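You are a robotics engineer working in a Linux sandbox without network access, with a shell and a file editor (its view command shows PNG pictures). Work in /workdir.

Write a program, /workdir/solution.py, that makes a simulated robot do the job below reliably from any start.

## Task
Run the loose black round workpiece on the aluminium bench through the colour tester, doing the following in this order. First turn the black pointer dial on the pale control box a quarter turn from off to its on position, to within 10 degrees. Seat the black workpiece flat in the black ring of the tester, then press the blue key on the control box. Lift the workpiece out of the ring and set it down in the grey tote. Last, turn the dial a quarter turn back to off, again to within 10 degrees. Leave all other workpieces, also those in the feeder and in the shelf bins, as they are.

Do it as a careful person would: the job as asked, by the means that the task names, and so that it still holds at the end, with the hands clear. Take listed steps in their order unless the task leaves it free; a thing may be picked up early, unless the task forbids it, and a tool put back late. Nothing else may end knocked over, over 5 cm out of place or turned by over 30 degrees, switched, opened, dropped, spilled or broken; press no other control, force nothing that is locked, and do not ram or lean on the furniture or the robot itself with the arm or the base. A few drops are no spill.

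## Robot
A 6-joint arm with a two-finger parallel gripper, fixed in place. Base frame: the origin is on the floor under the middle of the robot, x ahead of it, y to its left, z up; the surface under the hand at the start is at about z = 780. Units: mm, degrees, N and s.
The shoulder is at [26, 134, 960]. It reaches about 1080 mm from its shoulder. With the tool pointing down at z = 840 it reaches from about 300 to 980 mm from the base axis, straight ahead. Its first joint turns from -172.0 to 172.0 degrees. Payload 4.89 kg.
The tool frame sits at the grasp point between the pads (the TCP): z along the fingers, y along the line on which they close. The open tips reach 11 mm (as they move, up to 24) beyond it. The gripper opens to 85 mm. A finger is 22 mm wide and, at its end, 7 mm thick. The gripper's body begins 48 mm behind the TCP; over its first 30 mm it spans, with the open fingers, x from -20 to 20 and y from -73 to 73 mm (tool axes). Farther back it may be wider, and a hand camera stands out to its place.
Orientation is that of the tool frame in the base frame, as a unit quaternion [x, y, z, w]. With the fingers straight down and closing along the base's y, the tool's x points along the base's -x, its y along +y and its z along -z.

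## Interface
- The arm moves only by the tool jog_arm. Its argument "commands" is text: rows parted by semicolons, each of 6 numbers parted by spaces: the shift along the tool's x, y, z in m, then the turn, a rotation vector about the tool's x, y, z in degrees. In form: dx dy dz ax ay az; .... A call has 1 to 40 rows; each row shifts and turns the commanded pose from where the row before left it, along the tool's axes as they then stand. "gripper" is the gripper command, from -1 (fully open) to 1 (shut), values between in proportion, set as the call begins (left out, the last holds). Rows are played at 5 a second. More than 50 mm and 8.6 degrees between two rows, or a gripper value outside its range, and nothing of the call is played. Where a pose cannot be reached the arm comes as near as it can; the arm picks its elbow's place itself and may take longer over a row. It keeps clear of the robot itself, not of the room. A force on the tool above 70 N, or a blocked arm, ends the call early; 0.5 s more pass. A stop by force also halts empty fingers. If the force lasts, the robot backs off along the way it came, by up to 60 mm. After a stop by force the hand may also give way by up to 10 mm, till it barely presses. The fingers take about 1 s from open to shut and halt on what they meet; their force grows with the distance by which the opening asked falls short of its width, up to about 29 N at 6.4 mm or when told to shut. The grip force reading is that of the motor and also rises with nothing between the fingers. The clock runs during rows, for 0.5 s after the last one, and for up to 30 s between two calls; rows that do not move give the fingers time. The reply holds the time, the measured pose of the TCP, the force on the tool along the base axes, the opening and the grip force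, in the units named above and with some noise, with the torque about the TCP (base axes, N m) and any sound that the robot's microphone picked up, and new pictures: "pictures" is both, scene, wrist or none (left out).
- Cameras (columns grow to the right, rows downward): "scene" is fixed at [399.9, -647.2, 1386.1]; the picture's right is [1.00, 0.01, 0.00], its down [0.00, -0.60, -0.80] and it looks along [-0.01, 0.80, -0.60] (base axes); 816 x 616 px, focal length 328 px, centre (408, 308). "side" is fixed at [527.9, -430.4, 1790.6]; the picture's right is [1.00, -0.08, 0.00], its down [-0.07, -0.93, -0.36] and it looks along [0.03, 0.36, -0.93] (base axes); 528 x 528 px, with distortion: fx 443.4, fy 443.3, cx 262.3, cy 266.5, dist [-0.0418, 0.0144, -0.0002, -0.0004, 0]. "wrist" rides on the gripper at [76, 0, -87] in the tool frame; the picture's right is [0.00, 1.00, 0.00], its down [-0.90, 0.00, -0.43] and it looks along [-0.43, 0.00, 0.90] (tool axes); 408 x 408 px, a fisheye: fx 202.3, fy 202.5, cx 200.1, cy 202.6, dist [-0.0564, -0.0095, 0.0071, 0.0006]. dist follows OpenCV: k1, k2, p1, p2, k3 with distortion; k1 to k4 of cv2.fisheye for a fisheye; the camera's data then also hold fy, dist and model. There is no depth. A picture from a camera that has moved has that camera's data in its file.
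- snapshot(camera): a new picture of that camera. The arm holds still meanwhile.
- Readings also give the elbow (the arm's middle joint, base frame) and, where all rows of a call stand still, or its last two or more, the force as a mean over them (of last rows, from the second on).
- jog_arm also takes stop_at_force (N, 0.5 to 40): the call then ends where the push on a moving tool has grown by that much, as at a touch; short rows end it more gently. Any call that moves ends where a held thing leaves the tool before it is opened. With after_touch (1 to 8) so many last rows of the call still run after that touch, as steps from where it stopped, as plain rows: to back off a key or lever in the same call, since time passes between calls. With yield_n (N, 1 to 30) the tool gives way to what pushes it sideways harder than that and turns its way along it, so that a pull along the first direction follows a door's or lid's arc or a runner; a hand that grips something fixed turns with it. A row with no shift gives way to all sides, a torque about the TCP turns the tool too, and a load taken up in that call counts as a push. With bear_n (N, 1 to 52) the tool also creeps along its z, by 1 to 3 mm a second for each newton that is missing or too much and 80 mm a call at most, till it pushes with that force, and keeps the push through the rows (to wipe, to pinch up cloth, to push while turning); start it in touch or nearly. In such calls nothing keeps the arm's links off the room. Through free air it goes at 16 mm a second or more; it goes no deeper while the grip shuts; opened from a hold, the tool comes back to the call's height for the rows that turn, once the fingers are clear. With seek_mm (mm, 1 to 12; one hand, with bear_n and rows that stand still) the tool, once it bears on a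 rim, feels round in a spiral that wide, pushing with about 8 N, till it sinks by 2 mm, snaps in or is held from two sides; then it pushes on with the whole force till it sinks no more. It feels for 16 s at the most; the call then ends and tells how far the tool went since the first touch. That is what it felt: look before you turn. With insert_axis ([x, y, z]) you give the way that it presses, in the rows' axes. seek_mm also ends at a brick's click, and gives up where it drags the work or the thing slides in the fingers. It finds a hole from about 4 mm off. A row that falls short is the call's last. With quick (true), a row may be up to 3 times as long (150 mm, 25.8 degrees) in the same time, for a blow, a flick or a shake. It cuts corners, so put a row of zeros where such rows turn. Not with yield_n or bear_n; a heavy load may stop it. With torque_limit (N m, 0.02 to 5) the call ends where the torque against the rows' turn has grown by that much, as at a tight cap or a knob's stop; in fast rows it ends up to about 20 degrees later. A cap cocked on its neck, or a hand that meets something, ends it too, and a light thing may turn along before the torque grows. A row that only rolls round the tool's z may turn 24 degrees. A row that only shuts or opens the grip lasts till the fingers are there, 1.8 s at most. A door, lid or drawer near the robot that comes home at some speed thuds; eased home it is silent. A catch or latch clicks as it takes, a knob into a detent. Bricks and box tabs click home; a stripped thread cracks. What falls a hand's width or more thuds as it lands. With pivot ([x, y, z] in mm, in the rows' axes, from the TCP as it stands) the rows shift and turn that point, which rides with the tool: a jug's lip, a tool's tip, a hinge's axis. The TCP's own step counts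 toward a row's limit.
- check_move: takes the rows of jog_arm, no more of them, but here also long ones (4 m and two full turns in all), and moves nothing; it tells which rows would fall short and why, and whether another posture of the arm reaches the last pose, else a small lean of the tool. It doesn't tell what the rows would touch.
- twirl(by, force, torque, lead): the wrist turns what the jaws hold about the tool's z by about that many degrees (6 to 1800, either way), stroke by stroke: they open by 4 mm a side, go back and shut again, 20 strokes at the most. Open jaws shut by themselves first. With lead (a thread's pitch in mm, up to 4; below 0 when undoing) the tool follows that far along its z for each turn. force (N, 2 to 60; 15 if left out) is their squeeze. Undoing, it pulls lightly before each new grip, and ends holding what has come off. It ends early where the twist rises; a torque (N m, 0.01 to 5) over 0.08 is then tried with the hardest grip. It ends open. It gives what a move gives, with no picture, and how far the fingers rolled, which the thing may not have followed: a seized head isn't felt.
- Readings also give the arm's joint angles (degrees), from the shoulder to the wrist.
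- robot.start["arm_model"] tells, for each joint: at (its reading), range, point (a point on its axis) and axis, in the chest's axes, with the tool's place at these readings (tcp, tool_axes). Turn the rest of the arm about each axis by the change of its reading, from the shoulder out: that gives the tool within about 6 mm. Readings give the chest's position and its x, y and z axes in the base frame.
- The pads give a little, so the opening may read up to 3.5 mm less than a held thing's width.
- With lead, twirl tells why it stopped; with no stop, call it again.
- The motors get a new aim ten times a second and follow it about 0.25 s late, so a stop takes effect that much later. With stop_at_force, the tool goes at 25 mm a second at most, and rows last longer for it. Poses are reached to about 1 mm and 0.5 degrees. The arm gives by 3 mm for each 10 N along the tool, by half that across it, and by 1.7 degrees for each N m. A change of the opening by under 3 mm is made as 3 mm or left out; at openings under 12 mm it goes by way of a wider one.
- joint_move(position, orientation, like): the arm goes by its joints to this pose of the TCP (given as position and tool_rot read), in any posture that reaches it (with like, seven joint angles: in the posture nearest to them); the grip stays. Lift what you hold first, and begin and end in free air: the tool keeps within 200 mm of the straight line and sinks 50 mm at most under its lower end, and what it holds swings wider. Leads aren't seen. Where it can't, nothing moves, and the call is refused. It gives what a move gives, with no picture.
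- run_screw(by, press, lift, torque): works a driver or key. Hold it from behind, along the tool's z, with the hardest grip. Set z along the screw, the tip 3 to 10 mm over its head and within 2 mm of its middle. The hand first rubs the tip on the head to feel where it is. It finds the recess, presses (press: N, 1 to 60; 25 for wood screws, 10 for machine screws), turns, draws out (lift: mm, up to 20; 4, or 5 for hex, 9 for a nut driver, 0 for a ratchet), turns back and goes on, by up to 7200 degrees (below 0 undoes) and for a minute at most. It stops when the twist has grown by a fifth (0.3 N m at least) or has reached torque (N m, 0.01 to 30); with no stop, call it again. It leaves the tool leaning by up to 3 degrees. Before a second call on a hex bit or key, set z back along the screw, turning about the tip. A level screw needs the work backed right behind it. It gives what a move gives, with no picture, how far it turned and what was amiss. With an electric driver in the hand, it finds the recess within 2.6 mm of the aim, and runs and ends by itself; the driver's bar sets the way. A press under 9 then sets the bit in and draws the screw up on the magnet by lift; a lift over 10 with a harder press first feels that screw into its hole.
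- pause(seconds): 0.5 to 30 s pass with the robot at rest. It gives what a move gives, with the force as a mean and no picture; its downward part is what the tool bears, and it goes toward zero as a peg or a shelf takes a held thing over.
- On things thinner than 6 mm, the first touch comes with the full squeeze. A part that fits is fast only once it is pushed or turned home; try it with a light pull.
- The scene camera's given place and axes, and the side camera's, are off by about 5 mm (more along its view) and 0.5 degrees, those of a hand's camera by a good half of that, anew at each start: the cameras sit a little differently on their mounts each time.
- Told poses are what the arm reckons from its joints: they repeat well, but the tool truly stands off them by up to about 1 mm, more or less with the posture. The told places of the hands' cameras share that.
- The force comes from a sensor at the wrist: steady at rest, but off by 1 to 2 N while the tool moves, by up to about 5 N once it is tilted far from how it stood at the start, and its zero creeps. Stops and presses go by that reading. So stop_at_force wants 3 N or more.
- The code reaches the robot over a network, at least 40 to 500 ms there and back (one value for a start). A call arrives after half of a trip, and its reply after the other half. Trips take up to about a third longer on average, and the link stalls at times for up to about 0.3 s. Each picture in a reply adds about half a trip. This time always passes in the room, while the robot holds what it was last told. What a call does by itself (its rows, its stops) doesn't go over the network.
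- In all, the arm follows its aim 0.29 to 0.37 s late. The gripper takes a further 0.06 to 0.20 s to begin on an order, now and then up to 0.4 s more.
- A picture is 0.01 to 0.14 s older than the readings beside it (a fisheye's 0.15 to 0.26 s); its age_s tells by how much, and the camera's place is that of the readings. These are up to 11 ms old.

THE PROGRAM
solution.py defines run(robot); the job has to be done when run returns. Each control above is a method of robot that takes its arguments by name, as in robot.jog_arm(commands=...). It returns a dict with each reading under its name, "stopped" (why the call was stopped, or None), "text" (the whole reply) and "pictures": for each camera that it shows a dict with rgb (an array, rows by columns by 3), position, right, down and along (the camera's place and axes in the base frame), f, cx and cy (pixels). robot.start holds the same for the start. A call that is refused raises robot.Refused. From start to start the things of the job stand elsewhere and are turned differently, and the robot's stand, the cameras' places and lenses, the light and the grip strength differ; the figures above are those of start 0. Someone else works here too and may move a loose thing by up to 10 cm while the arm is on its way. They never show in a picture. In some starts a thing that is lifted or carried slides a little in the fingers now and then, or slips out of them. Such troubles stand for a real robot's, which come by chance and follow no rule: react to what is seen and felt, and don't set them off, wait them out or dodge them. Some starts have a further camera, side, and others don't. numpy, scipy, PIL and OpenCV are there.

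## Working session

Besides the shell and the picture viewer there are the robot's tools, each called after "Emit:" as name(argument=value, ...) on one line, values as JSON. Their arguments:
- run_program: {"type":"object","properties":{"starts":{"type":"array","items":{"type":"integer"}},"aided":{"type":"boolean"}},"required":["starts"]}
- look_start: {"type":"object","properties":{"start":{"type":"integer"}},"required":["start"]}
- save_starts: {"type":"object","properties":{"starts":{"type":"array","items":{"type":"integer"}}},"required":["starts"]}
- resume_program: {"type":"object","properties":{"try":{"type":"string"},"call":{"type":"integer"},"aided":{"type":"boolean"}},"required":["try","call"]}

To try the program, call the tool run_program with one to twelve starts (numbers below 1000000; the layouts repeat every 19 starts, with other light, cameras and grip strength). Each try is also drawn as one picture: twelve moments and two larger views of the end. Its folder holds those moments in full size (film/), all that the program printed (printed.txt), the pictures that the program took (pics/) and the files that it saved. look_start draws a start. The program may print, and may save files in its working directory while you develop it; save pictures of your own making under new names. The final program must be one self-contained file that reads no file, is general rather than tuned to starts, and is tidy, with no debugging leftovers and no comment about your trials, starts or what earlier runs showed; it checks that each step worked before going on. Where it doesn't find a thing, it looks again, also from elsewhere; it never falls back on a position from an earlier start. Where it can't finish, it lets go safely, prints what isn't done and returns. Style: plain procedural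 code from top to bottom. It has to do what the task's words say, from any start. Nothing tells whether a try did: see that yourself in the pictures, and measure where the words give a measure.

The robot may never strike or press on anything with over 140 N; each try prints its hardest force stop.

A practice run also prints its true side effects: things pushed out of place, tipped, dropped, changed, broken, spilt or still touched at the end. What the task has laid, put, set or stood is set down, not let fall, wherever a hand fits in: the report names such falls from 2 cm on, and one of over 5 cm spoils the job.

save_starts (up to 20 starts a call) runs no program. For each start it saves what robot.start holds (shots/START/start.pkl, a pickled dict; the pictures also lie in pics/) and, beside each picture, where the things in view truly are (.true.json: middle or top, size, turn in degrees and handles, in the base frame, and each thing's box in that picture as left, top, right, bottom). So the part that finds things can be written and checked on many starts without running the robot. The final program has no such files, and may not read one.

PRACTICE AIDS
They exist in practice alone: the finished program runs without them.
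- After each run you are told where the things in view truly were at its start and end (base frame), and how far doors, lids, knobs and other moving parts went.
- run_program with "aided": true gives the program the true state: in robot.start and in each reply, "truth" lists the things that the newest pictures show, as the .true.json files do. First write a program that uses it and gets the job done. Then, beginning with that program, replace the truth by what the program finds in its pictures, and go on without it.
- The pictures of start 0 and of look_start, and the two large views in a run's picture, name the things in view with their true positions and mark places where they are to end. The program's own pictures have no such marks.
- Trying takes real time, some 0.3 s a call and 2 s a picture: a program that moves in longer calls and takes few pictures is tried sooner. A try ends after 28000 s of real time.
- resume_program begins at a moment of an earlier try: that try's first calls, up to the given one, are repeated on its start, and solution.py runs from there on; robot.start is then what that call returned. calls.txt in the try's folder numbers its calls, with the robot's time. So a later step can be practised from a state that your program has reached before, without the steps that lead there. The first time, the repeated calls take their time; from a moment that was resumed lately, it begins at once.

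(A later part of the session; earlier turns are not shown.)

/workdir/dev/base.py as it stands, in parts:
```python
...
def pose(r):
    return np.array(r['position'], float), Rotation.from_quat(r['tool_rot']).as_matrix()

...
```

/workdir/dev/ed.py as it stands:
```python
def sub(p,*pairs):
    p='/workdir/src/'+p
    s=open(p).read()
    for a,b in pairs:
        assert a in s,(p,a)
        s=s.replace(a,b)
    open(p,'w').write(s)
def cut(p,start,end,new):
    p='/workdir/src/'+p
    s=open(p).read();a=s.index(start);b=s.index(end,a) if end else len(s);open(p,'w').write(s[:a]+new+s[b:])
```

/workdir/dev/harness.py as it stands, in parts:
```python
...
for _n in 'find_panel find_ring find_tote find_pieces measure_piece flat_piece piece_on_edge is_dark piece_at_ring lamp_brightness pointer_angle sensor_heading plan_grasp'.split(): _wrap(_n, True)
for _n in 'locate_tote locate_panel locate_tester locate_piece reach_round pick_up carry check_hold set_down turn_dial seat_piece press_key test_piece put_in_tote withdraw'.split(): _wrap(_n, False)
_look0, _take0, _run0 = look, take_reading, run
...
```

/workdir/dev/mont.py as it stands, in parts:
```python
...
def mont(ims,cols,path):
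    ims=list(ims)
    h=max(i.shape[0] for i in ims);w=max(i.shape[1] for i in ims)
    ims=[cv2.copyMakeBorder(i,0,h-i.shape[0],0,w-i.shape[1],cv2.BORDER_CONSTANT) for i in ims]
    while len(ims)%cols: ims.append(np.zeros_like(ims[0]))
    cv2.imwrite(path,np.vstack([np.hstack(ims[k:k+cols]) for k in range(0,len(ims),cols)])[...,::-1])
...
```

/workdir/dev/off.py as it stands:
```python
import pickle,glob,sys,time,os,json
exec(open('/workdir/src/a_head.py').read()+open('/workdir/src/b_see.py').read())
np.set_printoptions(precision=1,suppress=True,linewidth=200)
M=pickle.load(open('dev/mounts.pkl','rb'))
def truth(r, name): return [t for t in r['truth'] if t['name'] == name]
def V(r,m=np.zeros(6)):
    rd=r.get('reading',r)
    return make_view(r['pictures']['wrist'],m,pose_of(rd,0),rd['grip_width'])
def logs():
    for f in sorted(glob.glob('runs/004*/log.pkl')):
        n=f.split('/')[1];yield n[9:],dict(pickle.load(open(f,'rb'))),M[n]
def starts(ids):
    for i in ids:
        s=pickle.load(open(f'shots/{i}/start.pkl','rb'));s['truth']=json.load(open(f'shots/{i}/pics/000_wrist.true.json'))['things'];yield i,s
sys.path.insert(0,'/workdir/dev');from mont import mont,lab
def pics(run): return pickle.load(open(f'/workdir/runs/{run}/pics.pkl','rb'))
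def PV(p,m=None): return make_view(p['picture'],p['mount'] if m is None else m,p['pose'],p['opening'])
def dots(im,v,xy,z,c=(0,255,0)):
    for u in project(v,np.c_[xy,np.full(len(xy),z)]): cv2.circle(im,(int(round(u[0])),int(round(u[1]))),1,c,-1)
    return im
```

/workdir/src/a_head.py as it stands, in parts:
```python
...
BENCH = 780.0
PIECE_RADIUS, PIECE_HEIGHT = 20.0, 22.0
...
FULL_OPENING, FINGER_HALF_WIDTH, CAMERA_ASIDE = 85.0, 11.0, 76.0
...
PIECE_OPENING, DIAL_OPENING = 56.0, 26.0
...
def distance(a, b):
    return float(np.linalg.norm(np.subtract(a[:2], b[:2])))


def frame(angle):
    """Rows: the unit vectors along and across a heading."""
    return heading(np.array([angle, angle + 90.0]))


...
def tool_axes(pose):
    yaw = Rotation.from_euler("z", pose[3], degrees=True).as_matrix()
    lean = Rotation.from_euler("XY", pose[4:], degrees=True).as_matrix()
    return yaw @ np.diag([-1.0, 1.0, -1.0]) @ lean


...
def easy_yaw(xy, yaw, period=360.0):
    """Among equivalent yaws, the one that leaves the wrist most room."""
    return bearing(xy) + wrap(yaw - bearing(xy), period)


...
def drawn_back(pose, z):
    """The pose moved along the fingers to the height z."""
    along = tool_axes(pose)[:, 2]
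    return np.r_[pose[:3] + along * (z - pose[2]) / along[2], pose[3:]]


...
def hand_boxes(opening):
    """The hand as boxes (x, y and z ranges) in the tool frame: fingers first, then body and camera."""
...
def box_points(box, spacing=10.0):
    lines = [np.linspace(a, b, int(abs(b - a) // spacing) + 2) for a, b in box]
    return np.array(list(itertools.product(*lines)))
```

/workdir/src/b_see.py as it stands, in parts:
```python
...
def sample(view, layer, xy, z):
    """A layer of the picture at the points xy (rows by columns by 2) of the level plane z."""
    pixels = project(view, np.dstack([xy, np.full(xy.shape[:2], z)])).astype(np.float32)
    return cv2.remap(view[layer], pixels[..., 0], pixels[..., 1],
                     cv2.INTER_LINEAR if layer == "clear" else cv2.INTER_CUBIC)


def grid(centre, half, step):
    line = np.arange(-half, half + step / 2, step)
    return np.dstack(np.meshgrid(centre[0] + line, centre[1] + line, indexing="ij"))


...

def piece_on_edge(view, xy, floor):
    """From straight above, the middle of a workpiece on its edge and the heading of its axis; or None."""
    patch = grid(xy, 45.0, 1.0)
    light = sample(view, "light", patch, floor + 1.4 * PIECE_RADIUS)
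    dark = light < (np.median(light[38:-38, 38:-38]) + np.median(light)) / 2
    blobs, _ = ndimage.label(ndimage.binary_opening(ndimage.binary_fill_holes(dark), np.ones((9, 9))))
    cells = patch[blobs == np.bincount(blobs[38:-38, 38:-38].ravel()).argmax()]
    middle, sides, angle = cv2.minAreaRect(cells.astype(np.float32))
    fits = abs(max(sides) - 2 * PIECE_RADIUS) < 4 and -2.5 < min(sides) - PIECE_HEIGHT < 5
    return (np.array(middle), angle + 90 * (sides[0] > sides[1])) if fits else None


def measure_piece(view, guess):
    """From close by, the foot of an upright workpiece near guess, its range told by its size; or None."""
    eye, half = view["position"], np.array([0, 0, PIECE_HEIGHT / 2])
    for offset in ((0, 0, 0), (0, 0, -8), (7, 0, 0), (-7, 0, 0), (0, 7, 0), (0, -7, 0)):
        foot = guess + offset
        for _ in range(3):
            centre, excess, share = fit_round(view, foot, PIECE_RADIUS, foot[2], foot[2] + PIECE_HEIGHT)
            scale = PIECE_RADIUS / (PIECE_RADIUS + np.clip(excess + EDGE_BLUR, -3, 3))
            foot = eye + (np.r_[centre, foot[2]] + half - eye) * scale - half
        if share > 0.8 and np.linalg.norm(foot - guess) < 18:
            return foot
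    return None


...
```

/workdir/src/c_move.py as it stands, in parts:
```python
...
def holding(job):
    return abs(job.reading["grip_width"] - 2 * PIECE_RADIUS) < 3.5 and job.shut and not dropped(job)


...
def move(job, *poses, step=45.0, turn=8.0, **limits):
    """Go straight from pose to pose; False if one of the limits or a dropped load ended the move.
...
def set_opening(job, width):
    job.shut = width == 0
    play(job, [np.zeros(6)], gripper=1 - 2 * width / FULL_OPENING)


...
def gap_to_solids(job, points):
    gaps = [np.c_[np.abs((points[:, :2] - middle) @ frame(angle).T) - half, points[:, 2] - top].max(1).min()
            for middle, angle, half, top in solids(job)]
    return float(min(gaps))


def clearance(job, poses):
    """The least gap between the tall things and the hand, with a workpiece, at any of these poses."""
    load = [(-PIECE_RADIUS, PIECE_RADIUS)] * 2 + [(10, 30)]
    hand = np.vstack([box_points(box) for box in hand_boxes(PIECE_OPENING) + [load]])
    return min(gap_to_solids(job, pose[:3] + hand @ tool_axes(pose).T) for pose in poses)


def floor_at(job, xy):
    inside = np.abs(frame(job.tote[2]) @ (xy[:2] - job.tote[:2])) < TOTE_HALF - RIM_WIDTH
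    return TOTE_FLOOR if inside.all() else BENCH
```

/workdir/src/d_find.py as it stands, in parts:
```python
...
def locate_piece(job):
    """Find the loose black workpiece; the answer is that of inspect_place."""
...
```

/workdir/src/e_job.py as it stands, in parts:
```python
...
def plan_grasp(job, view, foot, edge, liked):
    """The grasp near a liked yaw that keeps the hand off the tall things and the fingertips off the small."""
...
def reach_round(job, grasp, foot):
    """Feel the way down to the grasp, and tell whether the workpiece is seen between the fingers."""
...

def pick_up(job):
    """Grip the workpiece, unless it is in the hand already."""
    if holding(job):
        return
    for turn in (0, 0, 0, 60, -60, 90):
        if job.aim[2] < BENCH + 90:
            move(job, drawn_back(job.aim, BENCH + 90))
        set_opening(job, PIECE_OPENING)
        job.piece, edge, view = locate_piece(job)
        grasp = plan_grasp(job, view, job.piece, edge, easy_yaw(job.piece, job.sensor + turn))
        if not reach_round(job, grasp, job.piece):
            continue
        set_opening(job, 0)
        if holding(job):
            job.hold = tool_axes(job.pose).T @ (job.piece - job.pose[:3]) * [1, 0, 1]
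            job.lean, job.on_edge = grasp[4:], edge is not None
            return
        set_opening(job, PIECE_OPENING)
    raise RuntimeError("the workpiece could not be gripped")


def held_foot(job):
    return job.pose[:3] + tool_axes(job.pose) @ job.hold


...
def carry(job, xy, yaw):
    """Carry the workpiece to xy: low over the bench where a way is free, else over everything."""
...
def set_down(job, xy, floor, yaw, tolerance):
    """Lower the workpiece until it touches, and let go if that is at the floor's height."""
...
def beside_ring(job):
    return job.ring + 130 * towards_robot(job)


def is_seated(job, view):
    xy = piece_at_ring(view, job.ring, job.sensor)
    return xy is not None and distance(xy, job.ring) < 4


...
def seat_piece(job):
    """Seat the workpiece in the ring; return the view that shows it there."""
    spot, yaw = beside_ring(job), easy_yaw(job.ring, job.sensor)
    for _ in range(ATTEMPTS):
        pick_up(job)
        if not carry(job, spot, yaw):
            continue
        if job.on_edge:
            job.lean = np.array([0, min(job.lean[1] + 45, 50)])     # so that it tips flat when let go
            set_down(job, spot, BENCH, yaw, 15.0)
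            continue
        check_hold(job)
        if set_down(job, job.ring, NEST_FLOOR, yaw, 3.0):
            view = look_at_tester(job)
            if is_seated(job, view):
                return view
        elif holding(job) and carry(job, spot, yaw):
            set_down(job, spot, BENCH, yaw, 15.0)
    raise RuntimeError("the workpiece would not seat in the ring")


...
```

```bash
cd /workdir && for s in 2 7 9; do echo == $s; grep -E 'DROPPED|flat_piece|piece_on_edge|look #|> set_down|< set_down' runs/009_start$s/trace.txt | grep -E -B1 'DROPPED|piece_on_edge|set_down' | grep -vE 'flat_piece|^--' | sed 's/^ *//' | cut -c1-150 | head -48; done
```

```text
== 2
look #16 true piece [533.0, 24.0, 791.0] 0
DROPPED at [791.2 -59.  846.1] true [([716.0, -55.0, 792.0], 0)]
look #20 true piece [716.0, -55.0, 792.0] 0
DROPPED at [ 539.8 -201.3  963.9] true [([608.0, -145.0, 800.0], 91)]
piece_on_edge view#22 [ 468.7 -547.1] 780.00 = None [0.0s]
piece_on_edge view#23 [ 826.2 -210.3] 780.00 = None [0.0s]
piece_on_edge view#24 [ 312.3 -475.6] 784.00 = None [0.0s]
piece_on_edge view#26 [ 331.4 -240.2] 784.00 = None [0.0s]
piece_on_edge view#27 [509.4 -57.4] 780.00 = None [0.0s]
piece_on_edge view#29 [ 611.1 -143. ] 780.00 = ([ 605.2 -144.3],30.07) [0.0s]
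look #30 true piece [608.0, -145.0, 800.0] 91
DROPPED at [810.4 -59.9 846.4] true [([736.0, -87.0, 792.0], 180)]
look #34 true piece [736.0, -87.0, 792.0] 180
DROPPED at [ 470.4 -265.1  965.1] true [([505.0, -237.0, 791.0], 180)]
look #49 true piece [505.0, -237.0, 791.0] 180
DROPPED at [825.4 -54.9 849.5] true [([747.0, -56.0, 792.0], 180)]
look #53 true piece [747.0, -56.0, 792.0] 180
DROPPED at [ 473.2 -263.2  964.5] true [([591.0, -198.0, 800.0], 90)]
piece_on_edge view#55 [ 596.  -195.8] 780.00 = ([ 590.  -197.3],180.00) [0.0s]
look #57 true piece [378.0, -387.0, 955.0] 90
> set_down  [ 379.8 -371.2] 784.00 -92.33 15.00
< set_down True
piece_on_edge view#58 [ 379.8 -371.2] 784.00 = None [0.0s]
piece_on_edge view#60 [ 496.  -166.7] 780.00 = None [0.0s]
piece_on_edge view#61 [  96.9 -734.6] 780.00 = None [0.0s]
piece_on_edge view#62 [ 504.6 -729. ] 780.00 = None [0.0s]
piece_on_edge view#64 [ 379.6 -373.6] 784.00 = None [0.0s]
piece_on_edge view#65 [ 355.6 -662. ] 780.00 = None [0.0s]
piece_on_edge view#67 [ 164.6 -194.6] 780.00 = None [0.0s]
piece_on_edge view#68 [ 279.  -159.6] 780.00 = None [0.0s]
piece_on_edge view#70 [ 467.3 -262.8] 784.00 = None [0.0s]
piece_on_edge view#71 [ 319.6 -262.1] 784.00 = None [0.0s]
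piece_on_edge view#73 [259.   50.9] 780.00 = None [0.0s]
piece_on_edge view#74 [610.8 479.4] 780.00 = None [0.0s]
piece_on_edge view#75 [279.6  32. ] 780.00 = None [0.0s]
piece_on_edge view#77 [727.2 496.4] 780.00 = None [0.0s]
piece_on_edge view#79 [221.8 141.8] 780.00 = None [0.0s]
piece_on_edge view#80 [777.7 490.1] 780.00 = None [0.0s]
piece_on_edge view#81 [603.2 492.2] 780.00 = None [0.0s]
piece_on_edge view#83 [678.  494.7] 780.00 = None [0.0s]
piece_on_edge view#84 [792.2 495.4] 780.00 = None [0.0s]
piece_on_edge view#86 [ 375.6 -381.5] 784.00 = None [0.0s]
piece_on_edge view#87 [282.8 -27.5] 780.00 = None [0.0s]
piece_on_edge view#89 [ 884.2 -371.4] 780.00 = None [0.0s]
piece_on_edge view#91 [ 198.5 -178.4] 780.00 = None [0.0s]
piece_on_edge view#92 [ 624.  -739.4] 780.00 = None [0.0s]
piece_on_edge view#94 [ 395.7 -693.8] 780.00 = None [0.0s]
piece_on_edge view#95 [ 597.5 -693. ] 780.00 = None [0.0s]
== 7
look #13 true piece [512.0, 297.0, 791.0] 0
DROPPED at [771.2 -62.3 847.3] true [([680.0, -46.0, 800.0], 90)]
piece_on_edge view#16 [678.  -47.4] 780.00 = None [0.0s]
piece_on_edge view#19 [686.4 -44.4] 780.00 = None [0.0s]
piece_on_edge view#20 [ 417.5 -587.2] 780.00 = None [0.0s]
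piece_on_edge view#21 [ 325.3 -585.3] 780.00 = None [0.0s]
piece_on_edge view#23 [ 327.5 -666.8] 780.00 = None [0.0s]
piece_on_edge view#24 [ 353.4 -554. ] 780.00 = None [0.0s]
piece_on_edge view#26 [557.6 478.2] 780.00 = None [0.0s]
piece_on_edge view#27 [592.1  67.4] 780.00 = None [0.0s]
piece_on_edge view#29 [845.  476.2] 780.00 = None [0.0s]
piece_on_edge view#31 [229.5 148.8] 780.00 = None [0.0s]
piece_on_edge view#32 [ 777.2 -106.5] 780.00 = None [0.0s]
piece_on_edge view#33 [610.  493.3] 780.00 = None [0.0s]
piece_on_edge view#35 [552.8 491.5] 780.00 = None [0.0s]
piece_on_edge view#37 [ 352.8 -478.3] 780.00 = None [0.0s]
piece_on_edge view#38 [ 387.9 -478.5] 780.00 = None [0.0s]
piece_on_edge view#41 [ 179.2 -194.1] 780.00 = None [0.0s]
piece_on_edge view#42 [ 300.4 -637.5] 780.00 = None [0.0s]
piece_on_edge view#44 [ 233.9 -285.3] 780.00 = None [0.0s]
== 9
look #13 true piece [427.0, 156.0, 791.0] 0
DROPPED at [826.  -60.7 848.5] true [([747.0, -55.0, 792.0], 0)]
look #17 true piece [747.0, -55.0, 792.0] 0
DROPPED at [ 479.3 -246.8  965.5] true [([564.0, -183.0, 791.0], 0)]
look #20 true piece [564.0, -183.0, 791.0] 0
DROPPED at [796.2 -53.1 849.2] true [([720.0, -57.0, 792.0], 0)]
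look #24 true piece [720.0, -57.0, 792.0] 0
DROPPED at [ 537.5 -195.5  965.4] true [([622.0, -136.0, 792.0], 0)]
look #27 true piece [622.0, -136.0, 792.0] 0
DROPPED at [799.4 -59.4 846.6] true [([723.0, -60.0, 792.0], 0)]
look #31 true piece [723.0, -60.0, 792.0] 0
DROPPED at [ 510.5 -218.7  964.8] true [([652.0, -202.0, 800.0], 90)]
piece_on_edge view#33 [ 658.3 -202.2] 780.00 = ([ 652.5 -201.8],158.20) [0.0s]
look #35 true piece [452.0, -312.0, 956.0] 90
> set_down  [ 448.1 -297.3] 784.00 -73.07 15.00
< set_down True
piece_on_edge view#36 [ 448.1 -297.3] 784.00 = None [0.0s]
piece_on_edge view#38 [ 453.6 -300.4] 784.00 = None [0.0s]
piece_on_edge view#39 [849.2 -45.4] 780.00 = None [0.0s]
piece_on_edge view#40 [ 397.1 -612.6] 780.00 = None [0.0s]
piece_on_edge view#42 [ 356.  -599.4] 780.00 = None [0.0s]
piece_on_edge view#43 [ 183.2 -208.4] 780.00 = None [0.0s]
piece_on_edge view#45 [ 439.  -583.5] 780.00 = None [0.0s]
piece_on_edge view#46 [ 303.7 -582.7] 780.00 = None [0.0s]
piece_on_edge view#48 [ 513.2 -646.9] 780.00 = None [0.0s]
piece_on_edge view#49 [ 376.3 -552.3] 780.00 = None [0.0s]
piece_on_edge view#51 [ 367.8 -258.7] 784.00 = None [0.0s]
piece_on_edge view#52 [267.7  55.8] 780.00 = None [0.0s]
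piece_on_edge view#54 [605.9 499.1] 780.00 = None [0.0s]
piece_on_edge view#55 [694.8 503.3] 780.00 = None [0.0s]
piece_on_edge view#56 [782.3 498.7] 780.00 = None [0.0s]
piece_on_edge view#58 [679.1 485.8] 780.00 = None [0.0s]
piece_on_edge view#59 [222.6 146.6] 780.00 = None [0.0s]
piece_on_edge view#60 [632.8 495.1] 780.00 = None [0.0s]
piece_on_edge view#62 [701.3 498.2] 780.00 = None [0.0s]
piece_on_edge view#63 [808.8 499.1] 780.00 = None [0.0s]
piece_on_edge view#65 [ 614.8 -389.6] 780.00 = None [0.0s]
piece_on_edge view#66 [ 408.3 -427. ] 784.00 = None [0.0s]
piece_on_edge view#68 [ 919.3 -133.2] 780.00 = None [0.0s]
piece_on_edge view#70 [649.9  66.1] 780.00 = None [0.0s]
piece_on_edge view#71 [  23.6 -734.2] 780.00 = None [0.0s]
piece_on_edge view#73 [ 398.1 -683. ] 780.00 = None [0.0s]
piece_on_edge view#74 [  40.5 -686.1] 780.00 = None [0.0s]
```

```bash
cd /workdir && cat > dev/t8.py <<'E'
exec(open('dev/off.py').read())
ims=[]
for run,i,xy,fl in (('009_start2',58,(379.8,-371.2),784),('009_start2',64,(379.6,-373.6),784),('009_start7',16,(678,-47.4),780),('009_start7',19,(686.4,-44.4),780),('009_start9',36,(448.1,-297.3),784),('009_start9',38,(453.6,-300.4),784),('009_start2',29,(611,-143),780),('009_start2',55,(596,-196),780),('009_start9',33,(658,-202),780),('009_start7',27,(592,67),780),('009_start9',70,(650,66),780)):
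    P=pics(run);v=PV(P[i]);xy=np.array(xy,float)
    patch=grid(xy,45.,1.);light=sample(v,'light',patch,fl+28.)
    dark = light < (np.median(light[38:-38, 38:-38]) + np.median(light)) / 2
    blobs, _ = ndimage.label(ndimage.binary_opening(ndimage.binary_fill_holes(dark), np.ones((9, 9))))
    m=blobs == np.bincount(blobs[38:-38, 38:-38].ravel()).argmax()
    r=cv2.minAreaRect(patch[m].astype(np.float32));print(run,i,np.round(r[0]),np.round(r[1],1),round(r[2]),[t['centre'] for t in P[i]['truth'] if t['name']=='round workpiece'][:1])
    g=np.clip((light-light.min())/(np.ptp(light))*255,0,255).astype(np.uint8);g=cv2.resize(g,None,fx=3,fy=3,interpolation=cv2.INTER_CUBIC)
    g=np.dstack([g]*3);cs,_=cv2.findContours(cv2.resize(m.astype(np.uint8),None,fx=3,fy=3,interpolation=0),0,1);cv2.drawContours(g,cs,-1,(255,0,0),1)
    ims.append(lab(g,f'{run[4:]}#{i}'))
mont(ims,4,'v/m.png')
E
python3 dev/t8.py
```

```text
009_start2 58 [ 382. -372.] [30. 45.] 90 [[378.0, -370.0, 804.0]]
009_start2 64 [ 383. -372.] [28. 45.] 90 [[378.0, -370.0, 804.0]]
009_start7 16 [680. -47.] [35. 21.] 90 [[680.0, -46.0, 800.0]]
009_start7 19 [679. -47.] [35. 22.] 90 [[680.0, -46.0, 800.0]]
009_start9 36 [ 454. -299.] [38.7 30.4] 15 [[452.0, -297.0, 804.0]]
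009_start9 38 [ 454. -296.] [28. 38.] 90 [[452.0, -297.0, 804.0]]
009_start2 29 [ 605. -144.] [25.1 37.9] 30 [[608.0, -145.0, 800.0]]
009_start2 55 [ 590. -196.] [37. 22.] 90 [[591.0, -198.0, 800.0]]
009_start9 33 [ 653. -202.] [37.5 23.1] 69 [[652.0, -202.0, 800.0]]
009_start7 27 [600.  64.] [29. 43.] 90 [[680.0, -46.0, 800.0]]
009_start9 70 [653.  61.] [42.4 16.5] 11 [[452.0, -297.0, 804.0]]
```

View /workdir/v/m.png

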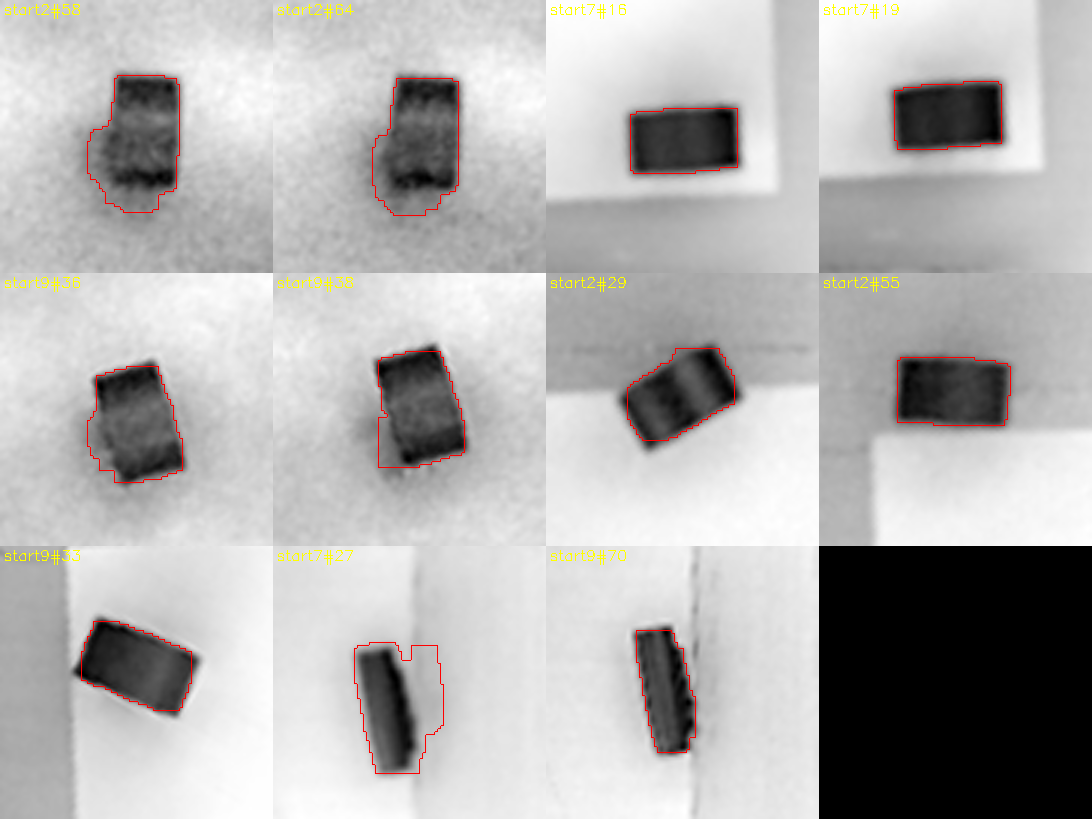

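```bash
cd /workdir && cat > /tmp/e.py <<'E'
exec(open('/workdir/dev/ed.py').read())
cut('b_see.py','def piece_on_edge','def measure_piece','''def piece_on_edge(view, xy, floor):
    """From straight above, the middle of a workpiece on its edge and the heading of its axis; or None."""
    best, found = EDGE_MIN, None
    for axis in np.arange(0, 180, 3.0):
        patch = xy + grid((0, 0), 45.0, 1.0) @ frame(axis)
        light, sides = sample(view, "light", patch, floor + 1.4 * PIECE_RADIUS), []
        for way, half, length in ((0, 11, 35), (1, 19, 19)):
            slope = ndimage.gaussian_filter1d(light, 1.5, axis=way, order=1)
            slope = ndimage.uniform_filter1d(slope, length, axis=1 - way)
            sides += [np.roll(slope, -half, way), -np.roll(slope, half, way)]
        score = np.min(sides, axis=0)[27:-27, 27:-27]
        cell = np.unravel_index(score.argmax(), score.shape)
        if score[cell] > best:
            best, found = score[cell], (patch[27:-27, 27:-27][cell], axis)
    return found, best


''')
E
python3 /tmp/e.py; cat > dev/t9.py <<'E'
exec(open('dev/off.py').read())
import re
EDGE_MIN=-1
T=[];F=[]
for d in sorted(glob.glob('runs/009_*')):
    P=pics(d[5:])
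    for i,x,y,fl in re.findall(r'flat_piece view#(\d+) \[ *([-\d.]+) +([-\d.]+) *\] ([\d.]+)',open(d+'/trace.txt').read()):
        p=P[int(i)];xy=np.array([float(x),float(y)]);v=PV(p)
        (c,a),s=piece_on_edge(v,xy,float(fl))
        b=[t for t in p['truth'] if t['name']=='round workpiece' and distance(t['centre'],xy)<25]
        if b and 60<b[0]['tilt']<120: T.append((round(s,3),d[9:],i,(c-b[0]['centre'][:2]).round(1),a,b[0].get('turn')))
        else: F.append((round(s,3),d[9:],i,xy,b and b[0]['tilt']))
for t in sorted(T,key=lambda t:t[0]): print('T',*t)
for t in sorted(F,key=lambda t:-t[0])[:14]: print('F',*t)
E
python3 dev/t9.py
```

```text
T 0.083 start2 86 [-0.5  0.4] 81.0 None
T 0.089 start2 58 [0. 1.] 84.0 None
T 0.089 start9 36 [ 0.2 -0.2] 105.0 None
T 0.091 start2 64 [0.1 1.6] 84.0 None
T 0.099 start9 38 [-0.4  0.2] 105.0 None
T 0.127 start2 29 [-1.4  1.7] 30.0 None
T 0.162 start2 55 [-1.1  0.5] 177.0 None
T 0.188 start7 16 [-0.1 -0.2] 6.0 None
T 0.193 start7 19 [-0.5 -0.1] 6.0 None
T 0.249 start9 33 [ 0.9 -0.3] 159.0 None
F 0.124 start2 39 [ 505.  -235.4] 180
F 0.122 start2 33 [735.2 -86.1] 180
F 0.121 start2 42 [ 504.8 -235.5] 180
F 0.119 start15 33 [585.9 -42.1] 180
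F 0.115 start2 36 [ 506.2 -235.2] 180
F 0.111 start2 48 [ 504.9 -235.4] 180
F 0.105 start2 45 [ 504.9 -235.3] 180
F 0.104 start2 52 [746.6 -54.9] 180
F 0.078 start9 70 [649.9  66.1] []
F 0.075 start15 36 [ 386.6 -312.5] 180
F 0.072 start2 94 [ 395.7 -693.8] []
F 0.067 start7 27 [592.1  67.4] []
F 0.062 start9 23 [721.1 -56.8] 0
F 0.062 start9 26 [ 622.8 -135.8] 0
```

```bash
cd /workdir && awk '/look #35/,/look #50/' runs/009_start2/trace.txt | cut -c1-200 | head -90
```

```text
    look #35 true piece [505.0, -237.0, 791.0] 180
    find_pieces view#35 = ([ 506.2 -235.2],[ 455.7 -214.2],[ 302.5 -477.7]) [0.4s]
    c111 t255 [ 561.7 -286.9 1034.6  -43.1   -0.1   -0.2] w 55.9 F [0.0, -0.2, 0.6]  
    look #36 true piece [505.0, -237.0, 791.0] 180
    is_dark view#36 [ 504.9 -235.4] 802.00 11.00 = True [0.0s]
    flat_piece view#36 [ 506.2 -235.2] 780.00 = [ 504.9 -235.4] [0.0s]
  < locate_piece ([ 504.9 -235.4  780. ],None,view#36)
  plan_grasp view#36 [ 504.9 -235.4  780. ] None = [ 504.9 -235.4  809.8   -2.     0.     0. ] [0.5s]
  > reach_round  [ 504.9 -235.4  809.8   -2.     0.     0. ] [ 504.9 -235.4  780. ]
    c113 t259 [ 504.5 -235.2  965.7   -2.2   -0.3    0.1] w 55.9 F [0.6, 0.1, 1.0]  
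    c114 t268 [ 504.2 -235.4  809.8   -2.2   -0.3    0.1] w 55.9 F [0.4, -0.2, 1.7]  
    look #37 true piece [505.0, -237.0, 791.0] 180
    is_dark view#37 [ 504.9 -235.4  780. ] 791.00 12.00 = False [0.0s]
  < reach_round False
  c116 t270 [ 504.2 -235.3  869.3   -2.2   -0.3    0.1] w 55.9 F [0.2, -0.2, 0.4]  
  c117 t271 [ 504.3 -235.3  869.2   -2.2   -0.3    0.1] w 55.9 F [0.1, -0.3, 0.7]  
  > locate_piece 
    c118 t274 [ 560.7 -286.6 1034.5  -43.     0.3    0.2] w 55.9 F [0.0, 0.4, 0.8]  
    look #38 true piece [505.0, -237.0, 791.0] 180
    find_pieces view#38 = ([ 505.  -235.4],[ 824.8 -195.5],[ 780.4 -447.1],[ 438.4 -224.5],[ 310.9 -472.7]) [0.4s]
    c120 t277 [ 560.7 -286.6 1034.5  -43.     0.3    0.2] w 55.9 F [-0.2, 0.2, 0.5]  
    look #39 true piece [505.0, -237.0, 791.0] 180
    is_dark view#39 [ 505.  -235.5] 802.00 11.00 = True [0.0s]
    flat_piece view#39 [ 505.  -235.4] 780.00 = [ 505.  -235.5] [0.0s]
  < locate_piece ([ 505.  -235.5  780. ],None,view#39)
  plan_grasp view#39 [ 505.  -235.5  780. ] None = [ 505.  -235.5  809.8   -2.     0.     0. ] [0.4s]
  > reach_round  [ 505.  -235.5  809.8   -2.     0.     0. ] [ 505.  -235.5  780. ]
    c122 t280 [ 505.9 -235.5  964.6   -2.1    0.2   -0. ] w 55.9 F [0.8, -0.8, 0.8]  
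    c123 t289 [ 506.2 -235.5  808.9   -2.2    0.1   -0. ] w 55.9 F [0.0, -0.1, -0.1]  
    look #40 true piece [505.0, -237.0, 791.0] 180
    is_dark view#40 [ 505.  -235.5  780. ] 791.00 12.00 = False [0.0s]
  < reach_round False
  c125 t291 [ 506.2 -235.4  870.    -2.2    0.2   -0.1] w 55.9 F [0.9, -0.5, 0.2]  
  c126 t292 [ 506.1 -235.3  869.7   -2.2    0.2   -0. ] w 55.9 F [0.8, -0.5, 0.3]  
  > locate_piece 
    c127 t296 [ 560.  -287.1 1035.1  -43.3    0.    -0.3] w 55.9 F [0.0, 0.0, 0.2]  
    look #41 true piece [505.0, -237.0, 791.0] 180
    find_pieces view#41 = ([ 504.8 -235.5],[ 437.3 -227. ],[ 824.7 -196.1],[ 780.8 -447.3]) [0.4s]
    c129 t298 [ 560.  -287.2 1035.   -43.3   -0.    -0.1] w 55.9 F [0.1, 0.1, 0.0]  
    look #42 true piece [505.0, -237.0, 791.0] 180
    is_dark view#42 [ 504.8 -235.4] 802.00 11.00 = True [0.0s]
    flat_piece view#42 [ 504.8 -235.5] 780.00 = [ 504.8 -235.4] [0.0s]
  < locate_piece ([ 504.8 -235.4  780. ],None,view#42)
  plan_grasp view#42 [ 504.8 -235.4  780. ] None = [ 504.8 -235.4  809.8   -2.     0.     0. ] [0.5s]
  > reach_round  [ 504.8 -235.4  809.8   -2.     0.     0. ] [ 504.8 -235.4  780. ]
    c131 t302 [ 504.7 -235.9  964.7   -1.8   -0.2   -0.1] w 55.9 F [0.3, -0.3, 0.3]  
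    c132 t311 [ 504.9 -235.8  808.4   -1.8   -0.2   -0.1] w 55.9 F [0.1, -0.3, 1.2]  
    look #43 true piece [505.0, -237.0, 791.0] 180
    is_dark view#43 [ 504.8 -235.4  780. ] 791.00 12.00 = False [0.0s]
  < reach_round False
  c134 t313 [ 504.7 -235.7  869.4   -1.8   -0.2   -0.1] w 55.9 F [0.0, -0.6, 0.1]  
  c135 t314 [ 504.7 -235.7  869.2   -1.8   -0.2   -0.1] w 55.9 F [0.4, -0.6, 0.0]  
  > locate_piece 
    c136 t317 [ 560.8 -287.2 1034.8  -43.1    0.2    0.2] w 55.9 F [0.0, -0.8, -0.6]  
    look #44 true piece [505.0, -237.0, 791.0] 180
    find_pieces view#44 = ([ 504.9 -235.3],[ 437.  -226.1],[ 313.7 -472.7],[ 779.2 -445.5],[ 819.2 -202.8]) [0.6s]
    c138 t320 [ 560.8 -287.2 1034.8  -43.1    0.2    0.2] w 55.9 F [0.5, -1.2, -0.2]  
    look #45 true piece [505.0, -237.0, 791.0] 180
    is_dark view#45 [ 504.9 -235.3] 802.00 11.00 = True [0.0s]
    flat_piece view#45 [ 504.9 -235.3] 780.00 = [ 504.9 -235.3] [0.0s]
  < locate_piece ([ 504.9 -235.3  780. ],None,view#45)
  plan_grasp view#45 [ 504.9 -235.3  780. ] None = [ 504.9 -235.3  809.8   -2.     0.     0. ] [0.4s]
  > reach_round  [ 504.9 -235.3  809.8   -2.     0.     0. ] [ 504.9 -235.3  780. ]
    c140 t323 [ 505.  -235.1  964.6   -1.9    0.1   -0. ] w 55.9 F [0.5, 0.0, 0.7]  
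    c141 t332 [ 505.1 -235.6  808.8   -1.9    0.     0. ] w 55.9 F [0.3, -0.9, 1.1]  
    look #46 true piece [505.0, -237.0, 791.0] 180
    is_dark view#46 [ 504.9 -235.3  780. ] 791.00 12.00 = False [0.0s]
  < reach_round False
  c143 t334 [ 504.8 -234.8  869.1   -1.9    0.1   -0. ] w 55.9 F [0.2, -0.5, -0.3]  
  c144 t335 [ 504.7 -234.8  868.9   -1.9    0.1   -0. ] w 55.9 F [-0.2, -0.6, -0.7]  
  > locate_piece 
    c145 t338 [ 560.2 -287.9 1034.5  -43.2    0.1   -0. ] w 55.9 F [-0.2, -0.4, 0.5]  
    look #47 true piece [505.0, -237.0, 791.0] 180
    find_pieces view#47 = ([ 504.9 -235.4],[ 826.2 -208.7],[ 435.4 -225.8],[ 780.1 -446.1],[ 311.  -474.3]) [0.5s]
    c147 t341 [ 560.2 -287.9 1034.5  -43.2    0.1   -0. ] w 55.9 F [-0.3, 0.0, 0.0]  
    look #48 true piece [505.0, -237.0, 791.0] 180
    is_dark view#48 [ 504.9 -235.3] 802.00 11.00 = True [0.0s]
    flat_piece view#48 [ 504.9 -235.4] 780.00 = [ 504.9 -235.3] [0.0s]
  < locate_piece ([ 504.9 -235.3  780. ],None,view#48)
  plan_grasp view#48 [ 504.9 -235.3  780. ] None = [ 508.8 -235.5  811.3 -182.     0.   -10. ] [0.3s]
  > reach_round  [ 508.8 -235.5  811.3 -182.     0.   -10. ] [ 504.9 -235.3  780. ]
    c149 t347 [ 536.  -236.8  964.9 -182.     0.3  -10.1] w 55.9 F [-0.1, -0.3, 1.1]  
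    c150 t356 [ 509.1 -234.7  811.6 -182.     0.3  -10.1] w 55.9 F [0.0, 0.1, 2.0]  
    c151 t357 [ 509.2 -234.7  811.8 -182.     0.3  -10.1] w 55.9 F [0.2, -0.4, 1.8]  
    look #49 true piece [505.0, -237.0, 791.0] 180
    is_dark view#49 [ 504.9 -235.3  780. ] 791.00 12.00 = True [0.0s]
  < reach_round True
  c153 t360 [ 509.2 -234.8  811.3 -182.     0.2  -10.1] w 39.6 F [0.1, -0.6, 1.8]  
> carry  [695.2 -54.8] -92.00
  c154 t362 [ 516.3 -235.1  849.3 -182.     0.3  -10.1] w 39.6 F [0.1, -0.9, -0.4]  
```

```bash
cd /workdir && python3 - <<'E'
exec(open('dev/off.py').read())
P=pics('009_start2')
mont([lab(P[i]['picture']['rgb'],i) for i in (33,34,36,37,38,39,40,49)],4,'v/m.png')
E
```

```text
(no output)
```

View /workdir/v/m.png

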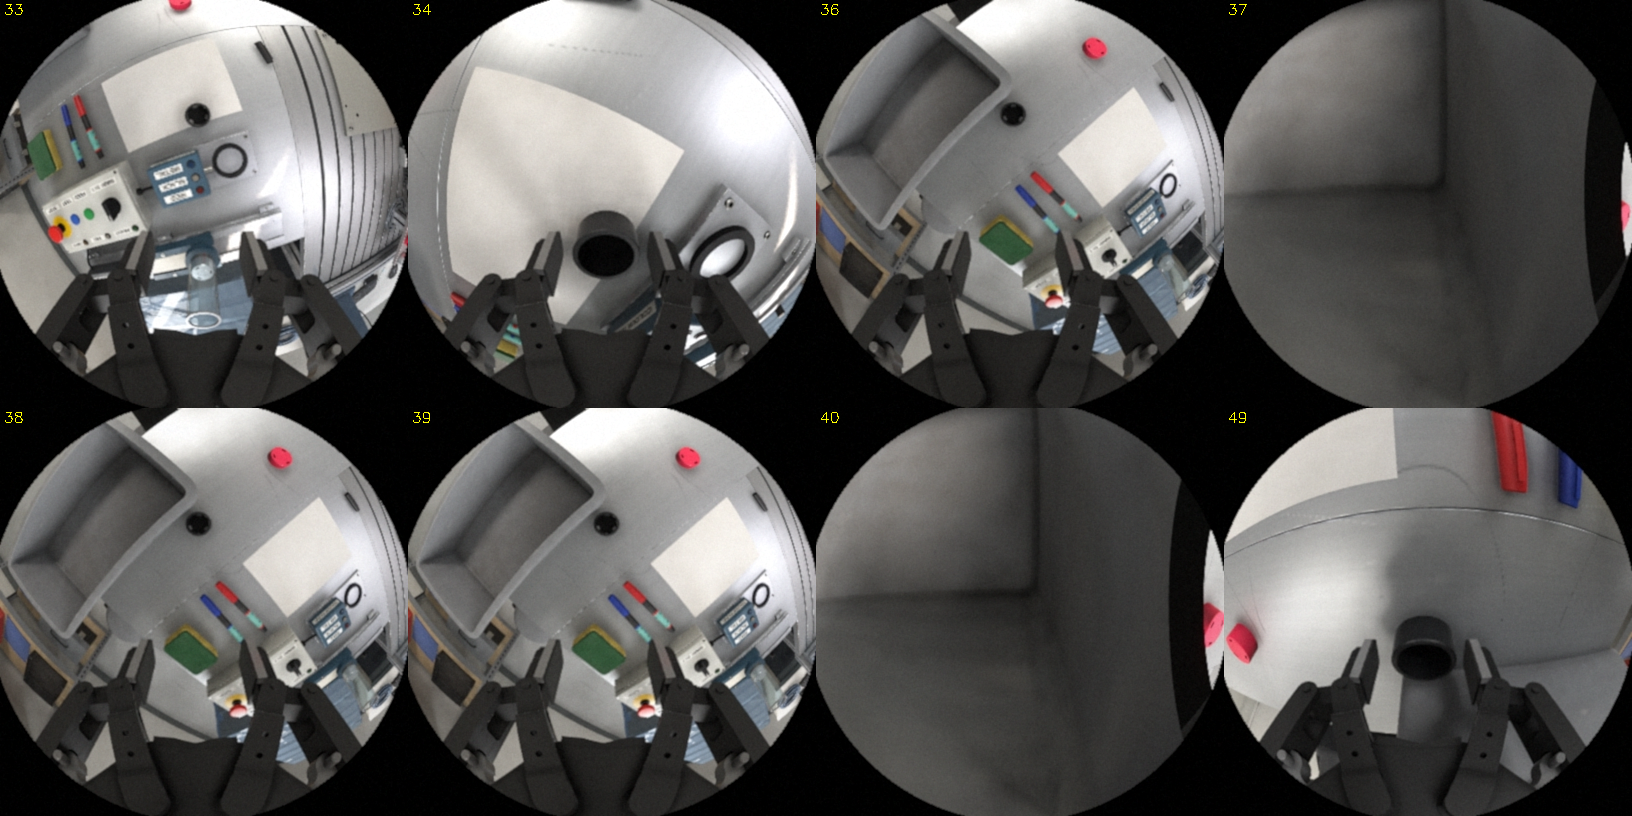

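```bash
cd /workdir && cat > /tmp/e.py <<'E'
exec(open('/workdir/dev/ed.py').read())
cut('b_see.py','def piece_on_edge','def measure_piece','''def piece_on_edge(view, xy, floor):
    """From straight above, the middle of a workpiece on its edge and the heading of its axis; or None."""
    z, fits = floor + 1.4 * PIECE_RADIUS, []
    for axis in np.arange(0, 180, 3.0):
        patch = xy + grid((0, 0), 45.0, 1.0) @ frame(axis)
        light, sides = sample(view, "light", patch, z), []
        for way, half, length in ((0, 11, 35), (1, 19, 19)):
            slope = ndimage.gaussian_filter1d(light, 1.5, axis=way, order=1)
            slope = ndimage.uniform_filter1d(slope, length, axis=1 - way)
            sides += [np.roll(slope, -half, way), -np.roll(slope, half, way)]
        score = np.min(sides, axis=0)[27:-27, 27:-27]
        cell = np.unravel_index(score.argmax(), score.shape)
        fits.append((score[cell], patch[27:-27, 27:-27][cell], axis))
    score, middle, axis = max(fits, key=lambda fit: fit[0])
    out=[]
    light = sample(view, "light", middle + grid((0, 0), 1.0, 0.1) * [9, 17] @ frame(axis), z)
    wide = sample(view, "light", middle + grid((0, 0), 1.0, 0.1) * [30, 40] @ frame(axis), z)
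    return (middle, axis), (round(score,3), round(np.median(wide)-np.percentile(light,90),2), round(score/(np.median(wide)-np.percentile(light,25)),3))


''')
E
python3 /tmp/e.py; sed -i 's/round(s,3)/s/g; s/-t\[0\])\[:14\]/-t[0][0])[:22]/' dev/t9.py; python3 dev/t9.py | sed 's/np.float32//g'
```

```text
T ((0.083), (0.41), (0.126)) start2 86 [-0.5  0.4] 81.0 None
T ((0.089), (0.45), (0.129)) start2 58 [0. 1.] 84.0 None
T ((0.089), (0.48), (0.121)) start9 36 [ 0.2 -0.2] 105.0 None
T ((0.091), (0.43), (0.13)) start2 64 [0.1 1.6] 84.0 None
T ((0.099), (0.47), (0.134)) start9 38 [-0.4  0.2] 105.0 None
T ((0.127), (0.63), (0.132)) start2 29 [-1.4  1.7] 30.0 None
T ((0.162), (0.8), (0.157)) start2 55 [-1.1  0.5] 177.0 None
T ((0.188), (0.91), (0.177)) start7 16 [-0.1 -0.2] 6.0 None
T ((0.193), (0.93), (0.185)) start7 19 [-0.5 -0.1] 6.0 None
T ((0.249), (0.93), (0.202)) start9 33 [ 0.9 -0.3] 159.0 None
F ((0.124), (0.87), (0.067)) start2 39 [ 505.  -235.4] 180
F ((0.122), (1.05), (0.067)) start2 33 [735.2 -86.1] 180
F ((0.121), (0.91), (0.065)) start2 42 [ 504.8 -235.5] 180
F ((0.119), (0.92), (0.063)) start15 33 [585.9 -42.1] 180
F ((0.115), (0.89), (0.061)) start2 36 [ 506.2 -235.2] 180
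F ((0.111), (0.85), (0.06)) start2 48 [ 504.9 -235.4] 180
F ((0.105), (0.78), (0.059)) start2 45 [ 504.9 -235.3] 180
F ((0.104), (0.83), (0.061)) start2 52 [746.6 -54.9] 180
F ((0.078), (0.18), (0.08)) start9 70 [649.9  66.1] []
F ((0.075), (0.64), (0.064)) start15 36 [ 386.6 -312.5] 180
F ((0.072), (-0.07), (0.083)) start2 94 [ 395.7 -693.8] []
F ((0.067), (0.21), (0.072)) start7 27 [592.1  67.4] []
F ((0.062), (0.99), (0.053)) start9 23 [721.1 -56.8] 0
F ((0.062), (1.01), (0.052)) start9 26 [ 622.8 -135.8] 0
F ((0.061), (1.03), (0.048)) start15 19 [614.8 -83.4] 0
F ((0.061), (0.9), (0.056)) start15 30 [671.6 -57.7] 0
F ((0.06), (0.88), (0.054)) start15 26 [623.9 -16.5] 0
F ((0.057), (0.91), (0.052)) start15 16 [682.7 -52.3] 0
F ((0.057), (1.05), (0.047)) start2 19 [715. -54.] 0
F ((0.056), (1.08), (0.048)) start9 30 [724.2 -58.8] 0
F ((0.05), (0.87), (0.047)) start15 23 [683. -58.] 0
F ((0.048), (-0.08), (0.065)) start7 29 [845.  476.2] []
```

```bash
cd /workdir && cat > /tmp/e.py <<'E'
exec(open('/workdir/dev/ed.py').read())
cut('b_see.py','    out=[]\n','def measure_piece','''    inside, wide = [sample(view, "light", middle + grid((0, 0), 1.0, 0.1) * half @ frame(axis), z)
                    for half in ([9, 17], [30, 40])]
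    mostly, throughout = np.median(wide) - np.percentile(inside, [25, 90])
    return (middle, axis) if throughout > 0.3 and score > 0.1 * mostly else None


''')
cut('c_move.py','def clearance','def floor_at','''def clearance(job, poses):
    """The least gap between the tall things and the hand, its load and the camera's line of sight to that."""
    load = [(-PIECE_RADIUS, PIECE_RADIUS)] * 2 + [(10, 30)]
    sight = np.linspace([CAMERA_ASIDE, 0, -87], [0, 0, 20], 20)
    hand = np.vstack([sight] + [box_points(box) for box in hand_boxes(PIECE_OPENING) + [load]])
    return min(gap_to_solids(job, pose[:3] + hand @ tool_axes(pose).T) for pose in poses)


''')
cut('e_job.py','def pick_up','def held_foot','''def pick_up(job):
    """Grip the workpiece as it stands on a flat face, unless it is in the hand already."""
    if holding(job):
        return
    for turn in (0, 0, 0, 60, -60, 90, -90, 0):
        set_opening(job, PIECE_OPENING)
        if job.aim[2] < BENCH + 90:
            move(job, drawn_back(job.aim, BENCH + 90))
        job.piece, edge, view = locate_piece(job)
        grasp = plan_grasp(job, view, job.piece, edge, easy_yaw(job.piece, job.sensor + turn))
        if not reach_round(job, grasp, job.piece):
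            continue
        set_opening(job, 0)
        if holding(job):
            job.hold, job.lean = tool_axes(job.pose).T @ (job.piece - job.pose[:3]) * [1, 0, 1], grasp[4:]
            if edge is None:
                return
            lay_flat(job)
    raise RuntimeError("the workpiece could not be gripped")


''')
sub('e_job.py',('''        if job.on_edge:
            job.lean = np.array([0, min(job.lean[1] + 45, 50)])     # so that it tips flat when let go
            set_down(job, spot, BENCH, yaw, 15.0)
            continue
''',''),
('''def is_seated(''','''def lay_flat(job):
    """Set down a workpiece that is held on its edge with a lean, so that it tips on to its face."""
    spot, yaw = beside_ring(job), easy_yaw(job.ring, job.sensor)
    if carry(job, spot, yaw):
        job.lean = np.array([0, min(job.lean[1] + 45, 50)])
        set_down(job, spot, BENCH, yaw, 15.0)


def is_seated('''))
E
python3 /tmp/e.py; sed -i 's/^_SEED, _N = .*/_SEED, _N = 1, 6/' dev/drops.py; sed -i 's/reach_round pick_up carry/reach_round pick_up lay_flat carry/' dev/harness.py; ./mk.sh harness drops
```

```text
1041 solution.py
```

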